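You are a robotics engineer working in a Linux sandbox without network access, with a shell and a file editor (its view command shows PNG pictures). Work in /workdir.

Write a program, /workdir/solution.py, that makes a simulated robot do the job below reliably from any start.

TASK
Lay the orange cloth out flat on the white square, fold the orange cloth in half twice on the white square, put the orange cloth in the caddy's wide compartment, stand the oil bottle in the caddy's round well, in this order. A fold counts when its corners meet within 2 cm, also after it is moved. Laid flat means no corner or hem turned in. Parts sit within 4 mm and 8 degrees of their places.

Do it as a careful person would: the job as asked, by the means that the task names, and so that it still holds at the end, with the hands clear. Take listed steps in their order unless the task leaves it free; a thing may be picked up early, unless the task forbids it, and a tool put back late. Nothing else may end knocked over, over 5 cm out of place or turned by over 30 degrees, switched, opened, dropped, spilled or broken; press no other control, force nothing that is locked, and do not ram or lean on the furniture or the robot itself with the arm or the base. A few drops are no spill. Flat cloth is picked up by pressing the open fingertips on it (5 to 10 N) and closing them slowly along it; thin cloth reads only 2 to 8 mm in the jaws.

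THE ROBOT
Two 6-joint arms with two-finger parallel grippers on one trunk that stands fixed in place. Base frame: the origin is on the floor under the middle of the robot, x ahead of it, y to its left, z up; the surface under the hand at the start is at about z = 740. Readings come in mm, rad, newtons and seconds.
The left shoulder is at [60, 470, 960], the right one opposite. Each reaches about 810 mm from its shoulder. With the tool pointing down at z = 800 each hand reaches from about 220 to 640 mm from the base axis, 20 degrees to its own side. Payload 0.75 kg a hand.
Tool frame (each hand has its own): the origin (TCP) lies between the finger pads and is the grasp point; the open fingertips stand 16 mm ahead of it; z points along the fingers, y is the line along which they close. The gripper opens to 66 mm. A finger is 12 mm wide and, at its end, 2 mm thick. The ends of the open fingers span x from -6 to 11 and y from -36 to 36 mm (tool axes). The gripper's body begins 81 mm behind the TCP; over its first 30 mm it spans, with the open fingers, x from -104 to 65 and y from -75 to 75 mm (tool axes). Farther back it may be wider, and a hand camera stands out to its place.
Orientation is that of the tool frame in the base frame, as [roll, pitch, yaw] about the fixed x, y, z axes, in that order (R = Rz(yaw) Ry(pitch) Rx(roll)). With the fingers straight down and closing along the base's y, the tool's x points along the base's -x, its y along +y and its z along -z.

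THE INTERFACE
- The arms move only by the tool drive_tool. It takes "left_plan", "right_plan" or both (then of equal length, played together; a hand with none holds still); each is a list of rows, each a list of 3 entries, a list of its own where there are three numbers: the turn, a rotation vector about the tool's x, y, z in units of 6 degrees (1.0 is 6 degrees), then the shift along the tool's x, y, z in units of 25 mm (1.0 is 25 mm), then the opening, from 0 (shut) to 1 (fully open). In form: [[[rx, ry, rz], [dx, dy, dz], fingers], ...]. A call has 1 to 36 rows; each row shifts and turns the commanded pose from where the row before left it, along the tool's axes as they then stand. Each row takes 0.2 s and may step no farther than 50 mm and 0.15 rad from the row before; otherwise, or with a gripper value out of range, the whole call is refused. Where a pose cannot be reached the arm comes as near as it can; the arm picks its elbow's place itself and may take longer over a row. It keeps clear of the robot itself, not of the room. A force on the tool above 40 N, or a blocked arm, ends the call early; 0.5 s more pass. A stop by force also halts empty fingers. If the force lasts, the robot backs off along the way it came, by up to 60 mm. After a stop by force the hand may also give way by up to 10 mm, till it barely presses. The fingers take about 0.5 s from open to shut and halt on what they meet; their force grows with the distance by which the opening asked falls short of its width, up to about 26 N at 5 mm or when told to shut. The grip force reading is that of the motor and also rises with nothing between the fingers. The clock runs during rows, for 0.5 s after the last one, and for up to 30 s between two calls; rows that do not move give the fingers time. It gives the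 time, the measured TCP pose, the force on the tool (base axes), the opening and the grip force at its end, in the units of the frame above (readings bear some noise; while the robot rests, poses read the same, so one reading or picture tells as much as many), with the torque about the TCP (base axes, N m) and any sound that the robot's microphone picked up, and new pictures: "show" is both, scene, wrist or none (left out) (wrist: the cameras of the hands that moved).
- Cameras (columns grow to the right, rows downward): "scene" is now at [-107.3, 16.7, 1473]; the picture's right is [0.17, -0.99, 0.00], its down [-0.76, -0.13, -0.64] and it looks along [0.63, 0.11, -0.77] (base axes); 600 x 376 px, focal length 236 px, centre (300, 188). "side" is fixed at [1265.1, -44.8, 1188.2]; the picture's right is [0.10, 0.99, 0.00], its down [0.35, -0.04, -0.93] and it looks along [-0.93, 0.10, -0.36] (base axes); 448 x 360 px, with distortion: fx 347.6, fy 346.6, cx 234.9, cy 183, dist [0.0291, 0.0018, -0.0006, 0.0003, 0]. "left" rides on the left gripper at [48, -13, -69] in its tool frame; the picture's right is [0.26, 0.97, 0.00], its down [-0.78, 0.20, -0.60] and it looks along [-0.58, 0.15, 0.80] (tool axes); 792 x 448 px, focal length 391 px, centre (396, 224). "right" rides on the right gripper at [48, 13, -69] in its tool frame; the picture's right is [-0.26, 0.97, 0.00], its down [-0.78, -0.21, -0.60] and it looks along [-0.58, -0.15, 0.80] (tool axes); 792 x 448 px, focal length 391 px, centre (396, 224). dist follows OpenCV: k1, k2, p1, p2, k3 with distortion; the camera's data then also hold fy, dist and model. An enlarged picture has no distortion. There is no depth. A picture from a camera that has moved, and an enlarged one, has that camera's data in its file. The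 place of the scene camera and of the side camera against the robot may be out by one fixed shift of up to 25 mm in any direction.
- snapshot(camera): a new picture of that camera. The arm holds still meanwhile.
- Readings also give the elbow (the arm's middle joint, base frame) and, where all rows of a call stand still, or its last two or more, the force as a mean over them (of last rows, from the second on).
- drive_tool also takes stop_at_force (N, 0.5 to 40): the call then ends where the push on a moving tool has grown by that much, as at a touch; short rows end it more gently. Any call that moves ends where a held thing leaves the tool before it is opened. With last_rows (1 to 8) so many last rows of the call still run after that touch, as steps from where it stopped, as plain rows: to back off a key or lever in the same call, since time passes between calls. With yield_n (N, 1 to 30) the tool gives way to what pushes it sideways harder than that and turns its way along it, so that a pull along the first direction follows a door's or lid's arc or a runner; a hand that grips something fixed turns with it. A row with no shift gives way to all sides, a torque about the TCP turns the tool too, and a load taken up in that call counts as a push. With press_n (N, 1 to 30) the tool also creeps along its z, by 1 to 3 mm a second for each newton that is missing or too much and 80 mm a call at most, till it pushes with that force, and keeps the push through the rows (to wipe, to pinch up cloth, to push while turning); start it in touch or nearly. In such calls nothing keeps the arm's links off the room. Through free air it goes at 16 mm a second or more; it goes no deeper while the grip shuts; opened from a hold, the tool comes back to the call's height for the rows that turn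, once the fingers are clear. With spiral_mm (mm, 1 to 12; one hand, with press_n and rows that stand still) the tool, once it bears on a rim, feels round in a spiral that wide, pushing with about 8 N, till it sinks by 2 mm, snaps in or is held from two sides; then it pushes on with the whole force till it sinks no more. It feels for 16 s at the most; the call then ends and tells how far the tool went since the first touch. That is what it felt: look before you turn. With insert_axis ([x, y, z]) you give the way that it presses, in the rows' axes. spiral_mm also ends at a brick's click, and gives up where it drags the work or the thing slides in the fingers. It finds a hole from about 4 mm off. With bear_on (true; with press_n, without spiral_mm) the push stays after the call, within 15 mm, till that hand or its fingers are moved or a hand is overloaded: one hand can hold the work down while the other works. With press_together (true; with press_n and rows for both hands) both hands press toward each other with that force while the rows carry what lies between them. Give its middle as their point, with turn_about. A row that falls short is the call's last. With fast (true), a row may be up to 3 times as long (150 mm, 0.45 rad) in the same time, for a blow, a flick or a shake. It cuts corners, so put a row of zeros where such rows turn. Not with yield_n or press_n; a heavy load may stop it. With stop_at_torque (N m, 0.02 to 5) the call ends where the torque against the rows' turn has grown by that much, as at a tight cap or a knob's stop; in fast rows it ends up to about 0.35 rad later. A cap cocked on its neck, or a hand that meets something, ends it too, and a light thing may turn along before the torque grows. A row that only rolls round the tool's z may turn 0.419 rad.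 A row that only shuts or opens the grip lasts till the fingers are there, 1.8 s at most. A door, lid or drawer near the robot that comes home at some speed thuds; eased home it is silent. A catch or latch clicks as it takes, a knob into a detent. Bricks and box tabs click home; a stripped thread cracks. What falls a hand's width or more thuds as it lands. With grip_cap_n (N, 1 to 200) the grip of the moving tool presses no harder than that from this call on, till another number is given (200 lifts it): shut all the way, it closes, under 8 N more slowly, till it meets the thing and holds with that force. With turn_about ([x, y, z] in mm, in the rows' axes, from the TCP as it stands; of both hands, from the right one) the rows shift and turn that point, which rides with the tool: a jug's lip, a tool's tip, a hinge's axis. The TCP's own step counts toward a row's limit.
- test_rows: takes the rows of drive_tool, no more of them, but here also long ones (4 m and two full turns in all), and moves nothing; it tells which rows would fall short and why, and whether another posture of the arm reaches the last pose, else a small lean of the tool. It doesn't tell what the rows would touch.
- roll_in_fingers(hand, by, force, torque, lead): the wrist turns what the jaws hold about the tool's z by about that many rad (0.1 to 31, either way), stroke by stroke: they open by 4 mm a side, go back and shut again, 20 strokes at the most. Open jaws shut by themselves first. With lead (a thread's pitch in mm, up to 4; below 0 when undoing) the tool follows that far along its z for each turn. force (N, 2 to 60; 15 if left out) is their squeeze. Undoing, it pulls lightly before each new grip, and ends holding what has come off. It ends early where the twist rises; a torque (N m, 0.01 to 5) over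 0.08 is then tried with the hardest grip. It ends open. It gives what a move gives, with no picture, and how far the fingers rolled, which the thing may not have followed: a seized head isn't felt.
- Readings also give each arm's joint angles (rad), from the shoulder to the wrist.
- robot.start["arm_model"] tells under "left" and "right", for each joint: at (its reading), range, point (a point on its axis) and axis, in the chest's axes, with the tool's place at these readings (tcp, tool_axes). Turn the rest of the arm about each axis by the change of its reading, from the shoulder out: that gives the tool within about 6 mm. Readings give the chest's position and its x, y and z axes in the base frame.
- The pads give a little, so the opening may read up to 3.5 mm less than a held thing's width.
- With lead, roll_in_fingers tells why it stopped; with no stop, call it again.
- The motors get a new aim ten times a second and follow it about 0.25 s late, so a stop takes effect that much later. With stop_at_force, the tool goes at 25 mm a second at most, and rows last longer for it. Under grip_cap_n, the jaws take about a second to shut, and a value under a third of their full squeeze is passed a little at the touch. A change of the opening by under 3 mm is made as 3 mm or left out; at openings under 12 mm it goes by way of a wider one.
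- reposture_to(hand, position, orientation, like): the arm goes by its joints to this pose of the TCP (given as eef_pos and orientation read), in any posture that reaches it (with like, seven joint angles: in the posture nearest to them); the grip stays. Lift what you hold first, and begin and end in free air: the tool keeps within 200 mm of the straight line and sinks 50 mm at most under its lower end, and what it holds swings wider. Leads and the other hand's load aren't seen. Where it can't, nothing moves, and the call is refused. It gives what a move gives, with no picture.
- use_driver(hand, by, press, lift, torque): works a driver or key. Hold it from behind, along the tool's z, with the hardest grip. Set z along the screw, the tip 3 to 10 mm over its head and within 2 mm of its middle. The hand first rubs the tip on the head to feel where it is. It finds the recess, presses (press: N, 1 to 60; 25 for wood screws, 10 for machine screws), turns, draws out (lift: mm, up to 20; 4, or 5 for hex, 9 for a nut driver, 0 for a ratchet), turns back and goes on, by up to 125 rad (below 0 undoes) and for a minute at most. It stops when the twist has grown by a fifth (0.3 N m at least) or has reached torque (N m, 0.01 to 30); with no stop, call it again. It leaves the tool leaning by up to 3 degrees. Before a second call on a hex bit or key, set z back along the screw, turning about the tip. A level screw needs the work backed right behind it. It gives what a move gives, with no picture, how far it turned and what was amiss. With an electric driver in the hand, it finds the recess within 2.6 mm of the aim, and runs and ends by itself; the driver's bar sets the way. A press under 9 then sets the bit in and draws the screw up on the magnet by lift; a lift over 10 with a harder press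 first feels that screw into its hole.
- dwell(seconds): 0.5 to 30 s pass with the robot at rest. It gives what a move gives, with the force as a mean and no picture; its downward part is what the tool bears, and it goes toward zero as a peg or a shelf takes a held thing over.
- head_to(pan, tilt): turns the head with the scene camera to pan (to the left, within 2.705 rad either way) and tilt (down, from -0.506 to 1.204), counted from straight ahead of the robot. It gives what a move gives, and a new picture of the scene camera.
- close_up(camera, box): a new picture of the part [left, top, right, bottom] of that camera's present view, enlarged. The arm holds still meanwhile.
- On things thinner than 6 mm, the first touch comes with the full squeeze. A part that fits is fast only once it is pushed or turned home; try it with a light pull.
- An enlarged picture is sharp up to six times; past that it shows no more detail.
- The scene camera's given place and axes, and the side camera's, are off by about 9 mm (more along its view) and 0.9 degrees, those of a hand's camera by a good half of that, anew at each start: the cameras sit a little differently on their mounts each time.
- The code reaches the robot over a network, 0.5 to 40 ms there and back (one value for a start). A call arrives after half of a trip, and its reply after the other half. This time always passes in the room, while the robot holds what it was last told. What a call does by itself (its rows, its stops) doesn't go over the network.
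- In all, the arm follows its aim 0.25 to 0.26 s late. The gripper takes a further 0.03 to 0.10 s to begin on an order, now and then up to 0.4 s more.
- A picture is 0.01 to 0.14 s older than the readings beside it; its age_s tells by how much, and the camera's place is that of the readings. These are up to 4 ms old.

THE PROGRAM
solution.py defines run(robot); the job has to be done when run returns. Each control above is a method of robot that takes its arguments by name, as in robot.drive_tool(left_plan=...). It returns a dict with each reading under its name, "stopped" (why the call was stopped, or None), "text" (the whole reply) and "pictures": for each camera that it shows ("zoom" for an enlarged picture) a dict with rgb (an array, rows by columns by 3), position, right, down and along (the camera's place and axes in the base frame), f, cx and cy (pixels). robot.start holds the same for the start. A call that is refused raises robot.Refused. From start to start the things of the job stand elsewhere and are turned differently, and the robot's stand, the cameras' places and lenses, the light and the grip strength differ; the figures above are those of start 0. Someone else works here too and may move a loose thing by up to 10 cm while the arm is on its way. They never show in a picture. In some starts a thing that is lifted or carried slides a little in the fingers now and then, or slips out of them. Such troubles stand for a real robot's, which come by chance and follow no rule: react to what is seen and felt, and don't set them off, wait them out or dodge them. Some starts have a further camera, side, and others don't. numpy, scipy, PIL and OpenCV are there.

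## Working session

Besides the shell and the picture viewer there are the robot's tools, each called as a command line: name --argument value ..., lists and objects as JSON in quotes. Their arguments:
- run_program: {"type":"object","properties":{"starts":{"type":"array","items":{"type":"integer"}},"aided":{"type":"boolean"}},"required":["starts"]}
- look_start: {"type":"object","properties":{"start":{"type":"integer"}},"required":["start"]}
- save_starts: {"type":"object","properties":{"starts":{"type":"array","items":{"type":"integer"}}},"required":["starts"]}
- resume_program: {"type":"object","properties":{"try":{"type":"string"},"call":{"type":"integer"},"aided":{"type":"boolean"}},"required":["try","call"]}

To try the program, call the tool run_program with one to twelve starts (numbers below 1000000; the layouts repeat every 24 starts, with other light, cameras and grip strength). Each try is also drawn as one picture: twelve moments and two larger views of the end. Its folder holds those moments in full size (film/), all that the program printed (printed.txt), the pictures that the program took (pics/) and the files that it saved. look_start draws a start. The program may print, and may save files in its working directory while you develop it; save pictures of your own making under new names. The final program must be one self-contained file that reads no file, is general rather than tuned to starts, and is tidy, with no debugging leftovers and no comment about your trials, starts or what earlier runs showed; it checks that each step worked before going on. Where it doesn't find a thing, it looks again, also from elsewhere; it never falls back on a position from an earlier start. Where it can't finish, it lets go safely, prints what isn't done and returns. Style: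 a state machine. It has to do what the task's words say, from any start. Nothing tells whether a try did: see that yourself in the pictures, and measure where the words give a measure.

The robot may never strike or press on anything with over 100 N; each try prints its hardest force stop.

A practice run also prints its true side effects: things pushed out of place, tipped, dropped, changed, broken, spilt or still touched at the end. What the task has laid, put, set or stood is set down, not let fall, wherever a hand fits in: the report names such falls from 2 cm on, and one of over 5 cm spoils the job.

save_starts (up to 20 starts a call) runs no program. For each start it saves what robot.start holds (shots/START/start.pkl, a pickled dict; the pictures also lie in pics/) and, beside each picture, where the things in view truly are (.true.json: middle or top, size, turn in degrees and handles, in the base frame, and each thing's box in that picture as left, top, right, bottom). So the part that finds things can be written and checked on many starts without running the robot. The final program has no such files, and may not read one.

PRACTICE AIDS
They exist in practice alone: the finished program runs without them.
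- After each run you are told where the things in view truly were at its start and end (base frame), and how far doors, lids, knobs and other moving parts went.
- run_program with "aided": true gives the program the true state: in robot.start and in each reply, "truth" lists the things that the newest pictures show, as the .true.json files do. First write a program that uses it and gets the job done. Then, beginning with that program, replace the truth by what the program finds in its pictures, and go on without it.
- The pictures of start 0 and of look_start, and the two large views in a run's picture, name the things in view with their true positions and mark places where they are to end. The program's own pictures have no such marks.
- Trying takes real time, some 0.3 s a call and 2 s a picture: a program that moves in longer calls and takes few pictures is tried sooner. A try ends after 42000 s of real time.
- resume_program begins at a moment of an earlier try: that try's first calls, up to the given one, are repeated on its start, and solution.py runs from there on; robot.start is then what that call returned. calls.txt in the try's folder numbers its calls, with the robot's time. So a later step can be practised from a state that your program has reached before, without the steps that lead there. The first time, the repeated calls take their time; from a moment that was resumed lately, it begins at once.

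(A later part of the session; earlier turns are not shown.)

```bash
cd /workdir; wc -l src/*.py solution.py; cat build.sh final.sh
```

```text
   332 src/base.py
   179 src/cloth.py
    19 src/e1.py
    36 src/e2.py
    80 src/e3.py
   102 src/e4.py
    25 src/exp_common.py
    53 src/grip.py
   326 src/handling.py
   120 src/job_bottle.py
   260 src/job_flat.py
   102 src/job_fold.py
   165 src/job_look.py
     4 src/main.py
    51 src/r10.py
    33 src/r11.py
    22 src/r12.py
    19 src/r13.py
    33 src/r14.py
    11 src/r15.py
     7 src/r16.py
     2 src/r17.py
    21 src/r18.py
     2 src/r19.py
     2 src/r20.py
     7 src/r21.py
     6 src/r22.py
    14 src/r23.py
    13 src/r24.py
    20 src/r25.py
    41 src/r26.py
    14 src/r27.py
    21 src/r28.py
     5 src/r29.py
    63 src/r3.py
    15 src/r30.py
     8 src/r31.py
     6 src/r32.py
     6 src/r33.py
    10 src/r34.py
    26 src/r35.py
    25 src/r36.py
    10 src/r37.py
     8 src/r38.py
     5 src/r39.py
    85 src/r4.py
    15 src/r40.py
    47 src/r5.py
    31 src/r6.py
    72 src/r7.py
    24 src/r8.py
    18 src/r9.py
    99 src/things.py
   231 src/vision.py
   141 src/x1.py
    11 src/x2.py
    49 src/x3.py
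    57 src/x4.py
    55 src/x5.py
  2030 solution.py
  5294 total
#!/bin/sh
cd /workdir; cat src/base.py src/vision.py src/cloth.py src/things.py src/handling.py src/grip.py src/job_look.py src/job_flat.py src/job_fold.py src/job_bottle.py src/exp_common.py src/e4.py "$@" > solution.py; python3 -m py_compile solution.py
#!/bin/sh
cd /workdir; cat src/base.py src/vision.py src/cloth.py src/things.py src/handling.py src/grip.py src/job_look.py src/job_flat.py src/job_fold.py src/job_bottle.py src/main.py > solution.py; python3 -m py_compile solution.py
```

```bash
cd /workdir; ./build.sh src/r28.py src/r40.py; cat src/r28.py src/r40.py; cat src/job_fold.py
```

```text
def rel(J, tag):
    if not J.t or not hasattr(J, 'ids'): return
    C = TC(J); print('REL', tag, {n: (C[k] - C[J.ids['Br']]).round().astype(int).tolist() for n, k in J.ids.items() if n != 'Br'}, 'max', int(max(norm(C[i] - C[j]) for i in range(4) for j in range(i))))
class Exp(Dev):
    def fold_once(self):
        C = TC(self); r = np.argsort(C[:, 1])[:2]; l = np.argsort(C[:, 1])[2:]; r = r[np.argsort(C[r, 0])]; l = l[np.argsort(C[l, 0])]
        self.ids = dict(Br=r[0], Tr=r[1], Tl=l[1], Bl=l[0]); return super().fold_once()
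    def spread(self):
        super().spread(); rel(self, self.tag)
    def fold_twice(self):
        self.tag = 'check_half'; return super().fold_twice()
    def check_quarter(self):
        s = super().check_quarter()
        if self.cloth is not None:
            sh = Sheet(self.cloth); self.zoom('quarter_z', sh.middle, (200, 230))
        return s
def run(robot):
    J = begin(robot, Exp); A = J.arms; state = J.survey if getattr(robot, "flat", False) else J.take_tip
    while state and (A.last['time_s'] < 400 or J.done[0]):
        state = step(J, state)
    print('END', state, A.last['time_s'], J.done)
class Exp2(Exp):
    def pat_corner(self):
        self.tag = 'check_fanned'; self.step_aside(); self.see_cloth(); self.zoom('fanned_z', Sheet(self.cloth).middle, (200, 230)); self.tag = 'pat'
        c = Sheet(self.cloth).corners[1]
        s = super().pat_corner()
        for tag, yaw, back, z, tilt in (('wside', 1.9, 45, 28, .5), ('wtop', 1.2, 25, 70, -.15)):
            self.arms.move({'right': [(raised(c - (back + 20) * heading(yaw), TABLE + 110), attitude(yaw, tilt), FULL_OPEN), (raised(c - back * heading(yaw), TABLE + z),)]})
            self.wrist_view(tag, 'right')
        self.park(['right'])
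        return s
def run(robot):
    J = begin(robot, Exp2); A = J.arms; state = J.survey if getattr(robot, "flat", False) else J.take_tip
    while state and (A.last['time_s'] < 380 or J.done[0]) and not J.done[2]:
        state = step(J, state)
    print('END', state, A.last['time_s'], J.done)

    # ------------------------------------------------------------ states that fold the cloth and put it away

    def fold_once(self):
        """Lifted by the middles of its side hems, the cloth hangs in half; it is laid down so, spine first."""
        arms, corners = self.arms, Sheet(self.cloth).corners
        pinches = []
        for hand, near, far in (("left", 3, 2), ("right", 0, 1)):
            middle = (corners[near] + corners[far]) / 2
            pinches.append(Pinch.along_hem(hand, middle, corners[far] - corners[near], self.cloth.middle - middle, 11.0, 40.0, True))
        if not all(map(self.on_table, pinches)):
            return self.take_hem
        if pinches[0].yaw < 0:
            pinches[0].face_about()  # the left hand needs half a turn to the right for the second fold
        if not self.handler.pinch(pinches):
            self.handler.let_go(HANDS)
            return self.survey
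        self.inset = self.cloth.depth(arms.pose("left")[0]) + 40.0 * abs(pinches[0].tilt)  # a slanted pleat swings the flap farther
        span = norm(arms.pose("left")[0] - arms.pose("right")[0])
        room = (SQUARE - np.mean(Sheet(self.cloth).sides[1::2])) / 2 - 8
        end = np.array([max(self.square[0] - 166, 345.0 if self.square[1] > -30 else 0.0),
                        self.square[1] + np.clip(60 - self.square[1], 8 - room, room)])
        if not self.handler.lay(end + [200, 0], end, 132.0, span + 2, ease=4.0):
            self.handler.let_go(HANDS)
            return self.survey
        self.spine_end = arms.pose("right")[0][:2]
        self.handler.let_go(["right"], sweep=(-22.0, 0.0))
        return self.fold_twice

    def fold_twice(self):
        """The left hand, which has kept its hold, folds the strip's left half onto the right one."""
        self.park(["right"])
        sheet = Sheet(self.cloth) if self.see_cloth() else None
        start = self.arms.pose("left")[0][:2]
        along = unit(self.spine_end - start)
        edge = sheet and crossing((start, along), (sheet.corners[0], unit(sheet.corners[1] - sheet.corners[0])))
        if edge is None or norm(edge - self.spine_end) > 35 or not 125 < sheet.sides[0] < 175:
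            self.handler.let_go(["left"])
            return self.survey
        stretch = max(norm(edge - SHOULDER["left"][:2]) - 707, 0.0)  # so does the lean that a long reach forces on the hand
        self.handler.fan(edge + turned([7.0 - self.inset - stretch / 4, -2.0], bearing(along)))
        self.spent["spine"] = 0
        return self.pat_corner

    def pat_corner(self):
        """A finger smooths down the four corners, where a curled one would prop up the others."""
        self.step_aside()
        if self.see_cloth() is None:
            return self.survey
        sheet = Sheet(self.cloth)
        pinch = Pinch("right", sheet.corners[1] - 3.0 * sheet.inward[1], sheet.inward[1], FULL_OPEN)
        if self.on_table(pinch):
            self.handler.smooth([pinch])
            self.park(["right"])
        return self.check_quarter

    def check_quarter(self):
        self.step_aside()
        if self.see_cloth() is None:
            return self.survey
        sides = Sheet(self.cloth).sides
        if sides.min() < 130 or sides.max() > 185:
            return self.survey
        self.done[1] = True
        return self.take_spine

    def take_spine(self):
        """The left hand takes the middle of the last fold, which faces the caddy and wraps all the layers."""
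        if not self.find_caddy() or not self.spend("spine", len(SCOOPS)):
            return None
        corners = Sheet(self.cloth).corners
        rise, least = SCOOPS[self.spent["spine"] - 1]
        self.handler.scoop(corners[2:].mean(0), turned(unit(corners[2] - corners[3]), -np.pi / 2), rise)
        if not self.handler.holds("left") or self.arms.width("left") < least:
            self.handler.slip_off(["left"])
            return self.check_quarter
        return self.stow_cloth

    def stow_cloth(self):
        """Trailing behind the hand, the folded cloth slides over the caddy's wall and sinks into the compartment.

        The hand rights itself on the way, since a leaning gripper would reach as far as the bottle.
        """
        arms = self.arms
        tip, axes = arms.aim("left")
        arms.move({"left": [(raised(tip[:2] - 30 * unit(axes[:2, 2]), TABLE + 38),)]}, speed=110)
        middle, way = self.well - WELL_TO_COMPARTMENT * heading(self.caddy_yaw), heading(self.caddy_yaw + np.pi / 2)
        path = ((-175, 75, SCOOP_LEAN), (-70, 66, 0.7), (-20, 44, 0.4), (20, 34, 0.1), (62, 34, 0.08))
        self.handler.put_down({"left": [(raised(middle + gone * way, TABLE + height), leant(attitude(self.caddy_yaw), -way, lean))
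                                        for gone, height, lean in path]}, 85)
        self.handler.let_go(["left"], floor=CADDY_FLOOR + 6)
        return self.check_stowed

    def check_stowed(self):
        """A quarter that covers the middle of the compartment's floor lies within its walls."""
        self.step_aside()
        if self.see_cloth():
            return self.check_quarter
        if len(covered_floor(self.see_caddy(), self.well, self.caddy_yaw)) < 6:
            return self.survey
        self.done[2] = True
        return self.take_bottle
```

```bash
cd /workdir; cat src/job_flat.py src/job_look.py
```

```text
    # ------------------------------------------------------------ states that lay the cloth flat

    def survey(self):
        """Looks at the free cloth and picks the next step from how open it lies."""
        self.done = [False] * len(self.STEPS)
        self.park(wide=False)
        cloth = self.see_cloth()
        if cloth is None:
            return self.search_cloth
        sheet = Sheet(cloth)
        slack = 1.0 + 0.1 * np.clip(self.spent["lay"] - 4, 0, 4)
        turned_in = sheet.cuts > TURNED_IN * slack
        curled = [k for k in NEAR if sheet.cuts[k] > CURLED[k] * slack ** 2]
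        if self.lies_spread():
            rounds, before, self.cuts = self.spent["smooth"], self.cuts, sheet.cuts
            self.flaps = [k for k in range(4) if turned_in[k] and (rounds <= 1 or sheet.cuts[k] < before[k] - 3)
                          or rounds == 0 and (k in FAR or k in curled)]
            if self.flaps and self.spend("smooth", 4):
                return self.smooth_corners
        if not turned_in.any() and not curled and self.lies_open(1.4 * slack):
            if self.lies_open(slack) and self.lies_on_square():
                self.done[0] = True
                return self.fold_once
            if self.spend("tug", 2):
                return self.tug
        if cloth.area > 0.58 * CLOTH ** 2 and self.spent["hem"] < (6 if cloth.area > 0.85 * CLOTH ** 2 else 3):
            return self.take_hem
        return self.take_tip

    def lies_spread(self):
        """Whether nothing but corners is turned in."""
        sheet = Sheet(self.cloth)
        return self.cloth.area > 0.93 * CLOTH ** 2 and sheet.fill > 0.94 and max(sheet.waviness) < 30

    def lies_open(self, slack):
        """Whether the outline is a full rectangle with straight sides."""
        sheet = Sheet(self.cloth)
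        return (self.cloth.area > (1.02 - 0.035 * slack) * CLOTH ** 2 and sheet.fill > 1 - 0.015 * slack
                and max(sheet.waviness) < 9 * slack and abs(sheet.sides[0] - sheet.sides[2]) < 12 * slack)

    def lies_on_square(self):
        return np.abs(self.cloth.points - self.square).max() < SQUARE / 2 + 1 and abs(Sheet(self.cloth).yaw) < 0.13

    def flat_place(self):
        """Where the open cloth is best laid: on the square, as near to the hands' common reach as that allows."""
        return self.square + np.clip([470.0, 0.0] - self.square, [-22, -18], [22, 18])

    def corner_pinches(self, sheet, pair, insets, opening):
        """For the left and the right corner of a pair, as far as insets names them and the hands reach them."""
        pinches = [Pinch(hand, sheet.corners[k] + insets[k] * sheet.inward[k], sheet.inward[k], opening, partner=sheet.corners[other])
                   for hand, k, other in zip(HANDS, pair, pair[::-1]) if k in insets]
        pinches = [pinch for pinch in pinches if self.on_table(pinch)]
        if pinches:
            self.park([hand for hand in HANDS if hand not in (pinch.hand for pinch in pinches)], wide=False)
        return pinches

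    def smooth_corners(self):
        """A corner that has been pinched stays folded over until a finger has pressed it flat."""
        sheet = Sheet(self.cloth)
        insets = {k: max(-3.0, min(2 * sheet.gaps[k] - 42, sheet.gaps[k] - 4)) for k in self.flaps}
        for pair in (NEAR, FAR):
            pinches = self.corner_pinches(sheet, pair, insets, FULL_OPEN)
            if pinches:
                self.handler.smooth(pinches)
        return self.survey

    def slide_to(self, place):
        """Two fingertips near the leading corners slide the open cloth to a place and pull it straight."""
        sheet = Sheet(self.cloth)
        ahead = 1.0 if place[0] > sheet.middle[0] else -1.0
        for behind, inside in ((32.0, 18.0), (45.0, 15.0), (60.0, 13.0), (80.0, 13.0), (110.0, 13.0)):
            strokes = {}
            for hand, index in zip(HANDS, FAR if ahead > 0 else NEAR):
                inset = np.array([ahead * behind, SIDE[hand] * inside])
                goal = place + np.array([ahead * np.mean(sheet.sides[::2]), SIDE[hand] * (sheet.sides[2 - int(ahead)] + 8)]) / 2
                strokes[hand] = (sheet.corners[index] - turned(inset, sheet.yaw), goal - inset)
            if self.handler.drag(strokes):
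                return True
        return False

    def tug(self):
        return self.survey if self.slide_to(self.flat_place()) else self.take_hem

    def take_tip(self):
        """The right hand takes the likeliest corner and draws the cloth out by it."""
        self.park()
        cloth = self.see_cloth()
        if cloth is None:
            return self.search_cloth
        tips = [(corner_odds(self.view, cloth, tip) + self.random.uniform(0.0, 0.3), tip) for tip in cloth.tips]
        tips += [(-9.0, Tip(point, unit(cloth.middle - point))) for point in cloth.points[::20]]
        choices = []
        for odds, tip in tips:
            pinch = Pinch.at_tip("right", tip, opening=30.0 + 8.0 * min(self.spent["miss"], 2))
            if self.on_table(pinch):
                again = any(norm(tip.place - spot) < 50 for spot in self.just_held)
                choices.append((odds - 0.5 * pinch.tilt - 2.0 * pinch.askew - 2.5 * again, pinch))
        self.just_held, self.spent["hem"] = [], 0
        if not choices:
            return self.fetch
        pinch = max(choices, key=lambda choice: choice[0])[1]
        start = np.array([max(335.0, self.square[0] - 225), min(self.square[1] + 240, 175.0)])
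        if self.handler.pinch([pinch]) and self.handler.lay_kite(start, start + 540 * heading(-1.36)):
            self.spent["miss"] = self.spent["tail"] = self.spent["apex"] = 0
            return self.take_tail
        self.spent["miss"] += 1
        self.handler.let_go(["right"])
        return self.take_tip

    def search_cloth(self):
        """Cloth that the scene camera doesn't show on the table is looked for in the caddy, and with the hands' cameras."""
        if not self.spend("search", 4):
            return None
        self.park()
        if self.see_cloth():
            return self.survey
        spots = covered_floor(self.see_caddy(), self.well, self.caddy_yaw) if self.find_caddy() else []
        if spots:
            return self.bring(Pinch("left", np.mean(spots, 0) - [0, 20], [0, 1], 40.0), 190.0)
        for hand, offset in (("left", (0, 100)), ("right", (-100, -250)), ("right", (100, -350))):
            self.cloth = orange_outline(self.look_down(hand, self.square + offset, 0.0, TABLE + 300, 0.55), self.square)
            self.park([hand])
            if self.cloth:
                return self.fetch
        return None

    def fetch(self):
        """Cloth with no tip in the right hand's reach is taken anywhere by its edge, with either hand."""
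        cloth = self.cloth
        pinches = [Pinch(hand, point, cloth.middle - point, 40.0) for point in cloth.points[::10] for hand in HANDS]
        pinches = [pinch for pinch in pinches if self.on_table(pinch)]
        if not pinches or not self.spend("fetch", 4):
            return None
        return self.bring(min(pinches, key=lambda pinch: pinch.tilt + pinch.askew + abs(pinch.middle[1]) / 500), 40.0)

    def bring(self, pinch, height):
        """Takes the cloth by this pinch to where both hands reach it."""
        if pinch.stance and self.handler.pinch([pinch]):
            self.arms.move({pinch.hand: [(raised(pinch.middle, TABLE + height),), (np.array([400.0, -60.0, TABLE + height]),)]})
        self.handler.let_go([pinch.hand])
        return self.take_tip

    def drop_anchor(self):
        self.just_held = [self.arms.pose("right")[0][:2]]
        self.handler.let_go(list(self.handler.held) or ["right"])
        return self.take_tip

    def take_tail(self):
        """The left hand takes the hem near the far end; stretched between the hands, the cloth hangs as a triangle."""
        cloth = self.see_cloth()
        if cloth is None:
            return self.drop_anchor
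        anchor = self.arms.pose("right")[0][:2]
        reaches = np.linalg.norm(cloth.points - anchor, axis=1)
        index = int(np.argmax(reaches))
        tail, choices = cloth.points[index], []
        for way in (1, -1):
            steps = int(np.clip(cloth.edge_from(index, way)[2] - 26, 46, 80) / Outline.STEP)
            before, spot, after = cloth.points[(index + way * steps + np.array([-9, 0, 9])) % len(reaches)]
            pinch = Pinch.along_hem("left", spot, way * (after - before), turned(after - before, np.pi / 2), 9.0, 36.0)
            spread = abs(cross2(unit(spot - tail), unit(anchor - tail)))
            if self.on_table(pinch) and spread > 0.4:
                choices.append((min(spread, 0.75) + steps / 100 - 0.2 * pinch.tilt, pinch))
        if not choices or reaches.max() < 352 - 14 * min(self.spent["short"], 3):
            self.spent["short"] += 1
            return self.drop_anchor
        if not self.handler.pinch([max(choices, key=lambda choice: choice[0])[1]]):
            self.handler.let_go(["left"])
            self.park(["left"])
            return self.take_tail if self.spend("tail", 3) else self.drop_anchor
        span = norm(self.arms.pose("left")[0][:2] - anchor) + 5
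        start = np.array([max(275.0, self.square[0] - 275), min(self.square[1] + 185, 175.0) - span / 2])
        if not self.handler.lay(start, start + [335, 0], 240.0, span):
            self.handler.let_go(HANDS)
            return self.survey
        self.handler.let_go(["left"])
        return self.take_apex

    def take_apex(self):
        """The triangle's apex is a neighbour of the held corner; by these two the cloth hangs open."""
        self.park(["left"], wide=False)
        cloth = self.see_cloth()
        if cloth is None or not self.handler.holds("right"):
            return self.drop_anchor
        anchor = self.arms.pose("right")[0][:2]
        apex = cloth.farthest(cloth.points @ heading(np.pi + 0.25))
        pinch = Pinch.at_tip("left", apex, anchor)
        if not (self.on_table(pinch) and 205 < norm(apex.place - anchor) < 335):
            return self.drop_anchor
        if not self.handler.pinch([pinch]):
            self.handler.let_go(["left"])
            return self.take_apex if self.spend("apex", 3) else self.drop_anchor
        return self.lay_toward

    def take_hem(self):
        """Both hands take the two soundest neighbouring corners of the roughly spread cloth, to turn it over by them.

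        What was tucked under then lies on top. Corners that have been held stay curled up a little. That does no harm
        at the far hem, which is folded inside, so the last lay is one away from the robot, by the near corners.
        """
        sheet, choices = Sheet(self.cloth), []
        is_spread = self.lies_spread()
        tips = sheet.tips
        if is_spread:
            tips = [Tip(corner + gap * inward, inward) if cut > TURNED_IN else tip
                    for tip, corner, inward, gap, cut in zip(tips, sheet.corners, sheet.inward, sheet.gaps, sheet.cuts)]
        flaws = 6.0 * np.maximum(sheet.skews - 0.06, 0.0) + np.clip(sheet.cuts - TURNED_IN, 0.0, 9.0) / 3
        for pair, liking in ((NEAR, 0.7 * is_spread), (FAR, 0.0), ((2, 3), -0.4), ((0, 1), -0.4)):
            left, right = (tips[k] for k in pair)
            line = left.place - right.place
            pinches = [Pinch.at_tip("left", left, right.place), Pinch.at_tip("right", right, left.place)]
            clean = left.cornerness + right.cornerness
            if (all(map(self.on_table, pinches)) and 205 < norm(line) < 335 and unit(line)[1] > -0.25
                    and (clean > 1.2 or self.cloth.area > 0.75 * CLOTH ** 2)):
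                again = sum(norm(tip.place - spot) < 60 for tip in (left, right) for spot in self.just_held)
                value = liking - flaws[list(pair)].sum() - max(280 - norm(line), 0) / 20 - sum(0.2 * p.tilt + p.askew for p in pinches)
                if not is_spread:
                    value += 0.3 * clean - 0.2 * again + self.random.uniform(0, 0.4)
                choices.append((value, pair, pinches))
        if not choices:
            return self.take_tip
        self.spent["hem"] += 1
        _, pair, pinches = max(choices, key=lambda choice: choice[0])
        if not self.handler.pinch(pinches):
            self.handler.let_go(HANDS)
            return self.survey
        return self.lay_toward if pair == FAR else self.lay_away

    def held_span(self):
        """How far apart the hands have to be to stretch the hem between them."""
        span = norm(self.arms.pose("left")[0] - self.arms.pose("right")[0])
        return span + np.clip(276 - span, 3, 16)

    def farthest(self, reach):
        """How far ahead both hands get with the held hem, when each stays within this reach of its shoulder."""
        aside = SHOULDER["left"][1] + abs(self.flat_place()[1]) - self.held_span() / 2
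        return SHOULDER["left"][0] + np.sqrt(reach ** 2 - aside ** 2)

    def lay_toward(self):
        end = max(np.clip(self.square[0] - 155, 287.0, 315.0), self.square[0] - TABLE_FRONT + 35)
        return self.lay_open(min(end + 375, self.farthest(745.0)), end)

    def lay_away(self):
        nearest = max(STAND_FRONT + 30, self.square[0] - TABLE_FRONT - 20)
        end = min(max(self.flat_place()[0] + CLOTH / 2, nearest + 345), self.farthest(705.0))
        return self.lay_open(max(end - 375, nearest), end)

    def lay_open(self, start, end):
        """Hung by two corners, the cloth falls open; it is laid down so that the free hem trails."""
        y = self.flat_place()[1]
        laid = self.handler.lay(np.array([start, y]), np.array([end, y]), 288.0, self.held_span(), by_corners=True)
        self.just_held = [self.arms.pose(hand)[0][:2] for hand in HANDS]
        if laid:
            self.handler.slip_off(HANDS)
        else:
            self.handler.let_go(HANDS)
        self.spent["lay"] += 1
        self.spent["tug"] = self.spent["smooth"] = 0
        return self.survey


# ---------------------------------------------------------------- the job

NEAR, FAR = (3, 0), (2, 1)  # the corners for the left and the right hand
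TIME_LIMIT = 1500.0  # seconds
TURNED_IN = 9.5  # a corner that looks cut off by more is folded
CURLED = {3: 4.3, 0: 6.0}  # a near corner that looks cut off by more points up
SCOOPS = ((12, 3.5), (14, 3.5), (10, 3.5), (8, 3.5), (12, 2.8), (10, 2.6), (4, 2.0), (0, 2.0), (0, 2.0))  # rise, least hold


class Job:
    """A state machine: each state is a method that acts, checks the outcome and gives the next state, or None."""

    STEPS = ("lay the cloth flat on the square", "fold it in half twice", "put it in the caddy", "stand the bottle in the well")
    HEAD_POSES = ((0.0, 0.85), (-0.25, 0.95), (0.25, 0.75))

    def __init__(self, robot):
        self.robot = robot
        self.arms = Arms(robot)
        self.eyes = Eyes(robot, self.arms)
        self.handler = Handler(self.arms)
        self.done = [False] * len(self.STEPS)
        self.spent = collections.Counter()
        self.random = np.random.default_rng(0)
        self.square, self.view, self.cloth = None, None, None
        self.well, self.caddy_yaw, self.grip = None, 0.0, None
        self.just_held, self.flaps, self.cuts = [], [], None
        self.spine_end, self.inset = None, 0.0

    def run(self):
        state = self.find_square
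        while state and (self.arms.last["time_s"] < TIME_LIMIT or self.done[1]):
            try:
                state = state()
            except self.robot.Refused:
                state = self.start_over if self.spend("refusal", 3) else None
        try:
            self.free_hands()
            self.step_aside()
            self.park(["right"])
        except self.robot.Refused:
            print("Not done: take the hands clear")
        for step, done in zip(self.STEPS, self.done):
            if not done:
                print("Not done:", step)

    def spend(self, what, most):
        """Counts an attempt; False once there have been too many."""
        self.spent[what] += 1
        return self.spent[what] <= most

    def free_hands(self):
        if self.grip:
            self.leave_bottle()
        if self.handler.held:
            self.handler.let_go(list(self.handler.held))

    def start_over(self):
        for hand in HANDS:
            self.arms.take_over(hand)
        self.free_hands()
        return self.find_square if self.square is None else self.take_bottle if self.done[2] else self.survey

    # ------------------------------------------------------------ moving about and looking

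    def park(self, hands=HANDS, wide=True):
        """Lifts the hands and takes them to the sides, out of the scene camera's way."""
        paths = {}
        for hand in hands:
            tip, axes = self.arms.aim(hand)
            place = np.array([340.0, 470.0 * SIDE[hand], 1010.0])
            if not wide:
                place = np.array([np.clip(tip[0], 330.0, 520.0), self.square[1] + 250.0 * SIDE[hand], 900.0])
                place[1] = SIDE[hand] * max(SIDE[hand] * place[1], 230.0)
            if norm(tip - place) > 30:
                paths[hand] = [(raised(tip, max(tip[2], 840.0)), axes), (place, attitude(-0.3 * SIDE[hand]), 36.0)]
        if paths:
            self.arms.move(paths, speed=240)
        for hand in hands:
            if hand in self.arms.unsure or norm(self.arms.miss(hand)) > 14:
                self.arms.take_over(hand)

    def step_aside(self):
        """Takes the left hand out of the view of the caddy and the bottle."""
        tip, axes = self.arms.aim("left")
        place = np.array([290.0, 610.0, 1030.0])
        if norm(tip - place) > 30:
            self.arms.move({"left": [(raised(tip, max(tip[2], 930.0)), axes), (place, attitude(0.5))]}, speed=240)

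    def find_square(self):
        """Finds the white square, and from the hands' pictures of it how the arms and cameras truly sit."""
        self.park()
        self.eyes.turn_head(*self.HEAD_POSES[self.spent["square"]])
        middle = rough_square(self.eyes.scene(raised(rectangle(np.array([520.0, 20.0]), (680, 800)), TABLE)))
        if middle is not None:
            scene = self.eyes.scene(raised(rectangle(middle, SQUARE + 130), TABLE))
            self.square = self.eyes.calibrate(middle, scene, self.shots_around(middle))
        if self.square is not None:
            return self.take_tip
        return self.find_square if self.spend("square", len(self.HEAD_POSES) - 1) else None

    def shots_around(self, middle):
        shots = {hand: [] for hand in HANDS}
        for around, distance, height in ((1.6, 370, 260), (2.4, 270, 330), (1.4, 250, 280), (1.8, 220, 180)):
            paths = {}
            for hand in HANDS:
                tip = raised(middle + distance * heading(SIDE[hand] * around), TABLE + height + 20 * self.spent["square"])
                tip[0] = np.clip(tip[0], 290.0, 560.0)
                toward = middle - tip[:2]
                paths[hand] = [(tip, attitude(bearing(toward), np.arctan2(norm(toward), height) - 0.42), FULL_OPEN)]
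            self.arms.move(paths, speed=240)
            self.arms.rest(HANDS, show="wrist")
            for hand in HANDS:
                shots[hand].append(self.eyes.raw_wrist(hand))
        return shots

    def see_cloth(self):
        zone = rectangle(self.square + [0, -170], (680, 820))
        outline = orange_outline(self.eyes.scene(raised(zone, TABLE)), self.square)
        if outline is not None:
            low, high = outline.points.min(0), outline.points.max(0)
            zone = rectangle((low + high) / 2, np.maximum(high - low + 70, (200, 460)))
            self.view = self.eyes.scene(raised(zone, TABLE))
            outline = orange_outline(self.view, self.square) or outline
        self.cloth = outline
        return outline

    def look_down(self, hand, place, back, z, tilt):
        """A hand's picture from above a place."""
        yaw = radial(hand, place)
        spot, tip = place - back * heading(yaw), self.arms.aim(hand)[0]
        height = max(z, TABLE + BOTTLE_HEIGHT + 45)
        self.arms.move({hand: [(raised(tip, max(tip[2], height)),),
                               (raised(spot, height), attitude(yaw, tilt), FULL_OPEN), (raised(spot, z),)]})
        self.arms.rest([hand], show="wrist")
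        return self.eyes.wrist(hand)

    def caddy_views(self):
        """Pictures of the caddy and the bottle: the scene camera's, and as long as more are wanted, the left hand's."""
        self.step_aside()
        yield self.see_caddy()
        for offset in ((20, 420), (100, 300), (-60, 560)):
            view = self.look_down("left", self.square + offset, 0.0, TABLE + 300, 0.55)
            self.note_caddy(view)
            yield view
        self.step_aside()

    def see_caddy(self):
        view = self.eyes.scene(raised(rectangle(self.square + [20, 420], (520, 560)), CADDY_TOP))
        self.note_caddy(view)
        return view

    def note_caddy(self, view):
        """Finds the well and the caddy's heading; a well that is hidden keeps its last place."""
        well = find_well(view, self.square + [100, 330], 140)
        if well is not None:
            self.well, self.caddy_yaw = well, caddy_yaw(view, well)

    def find_caddy(self):
        return any(self.well is not None for _ in self.caddy_views())

    def on_table(self, pinch):
        offset = pinch.middle - self.square
        return bool(pinch.stance) and offset[0] > 14 - TABLE_FRONT and offset[1] > 14 - TABLE_RIGHT
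```

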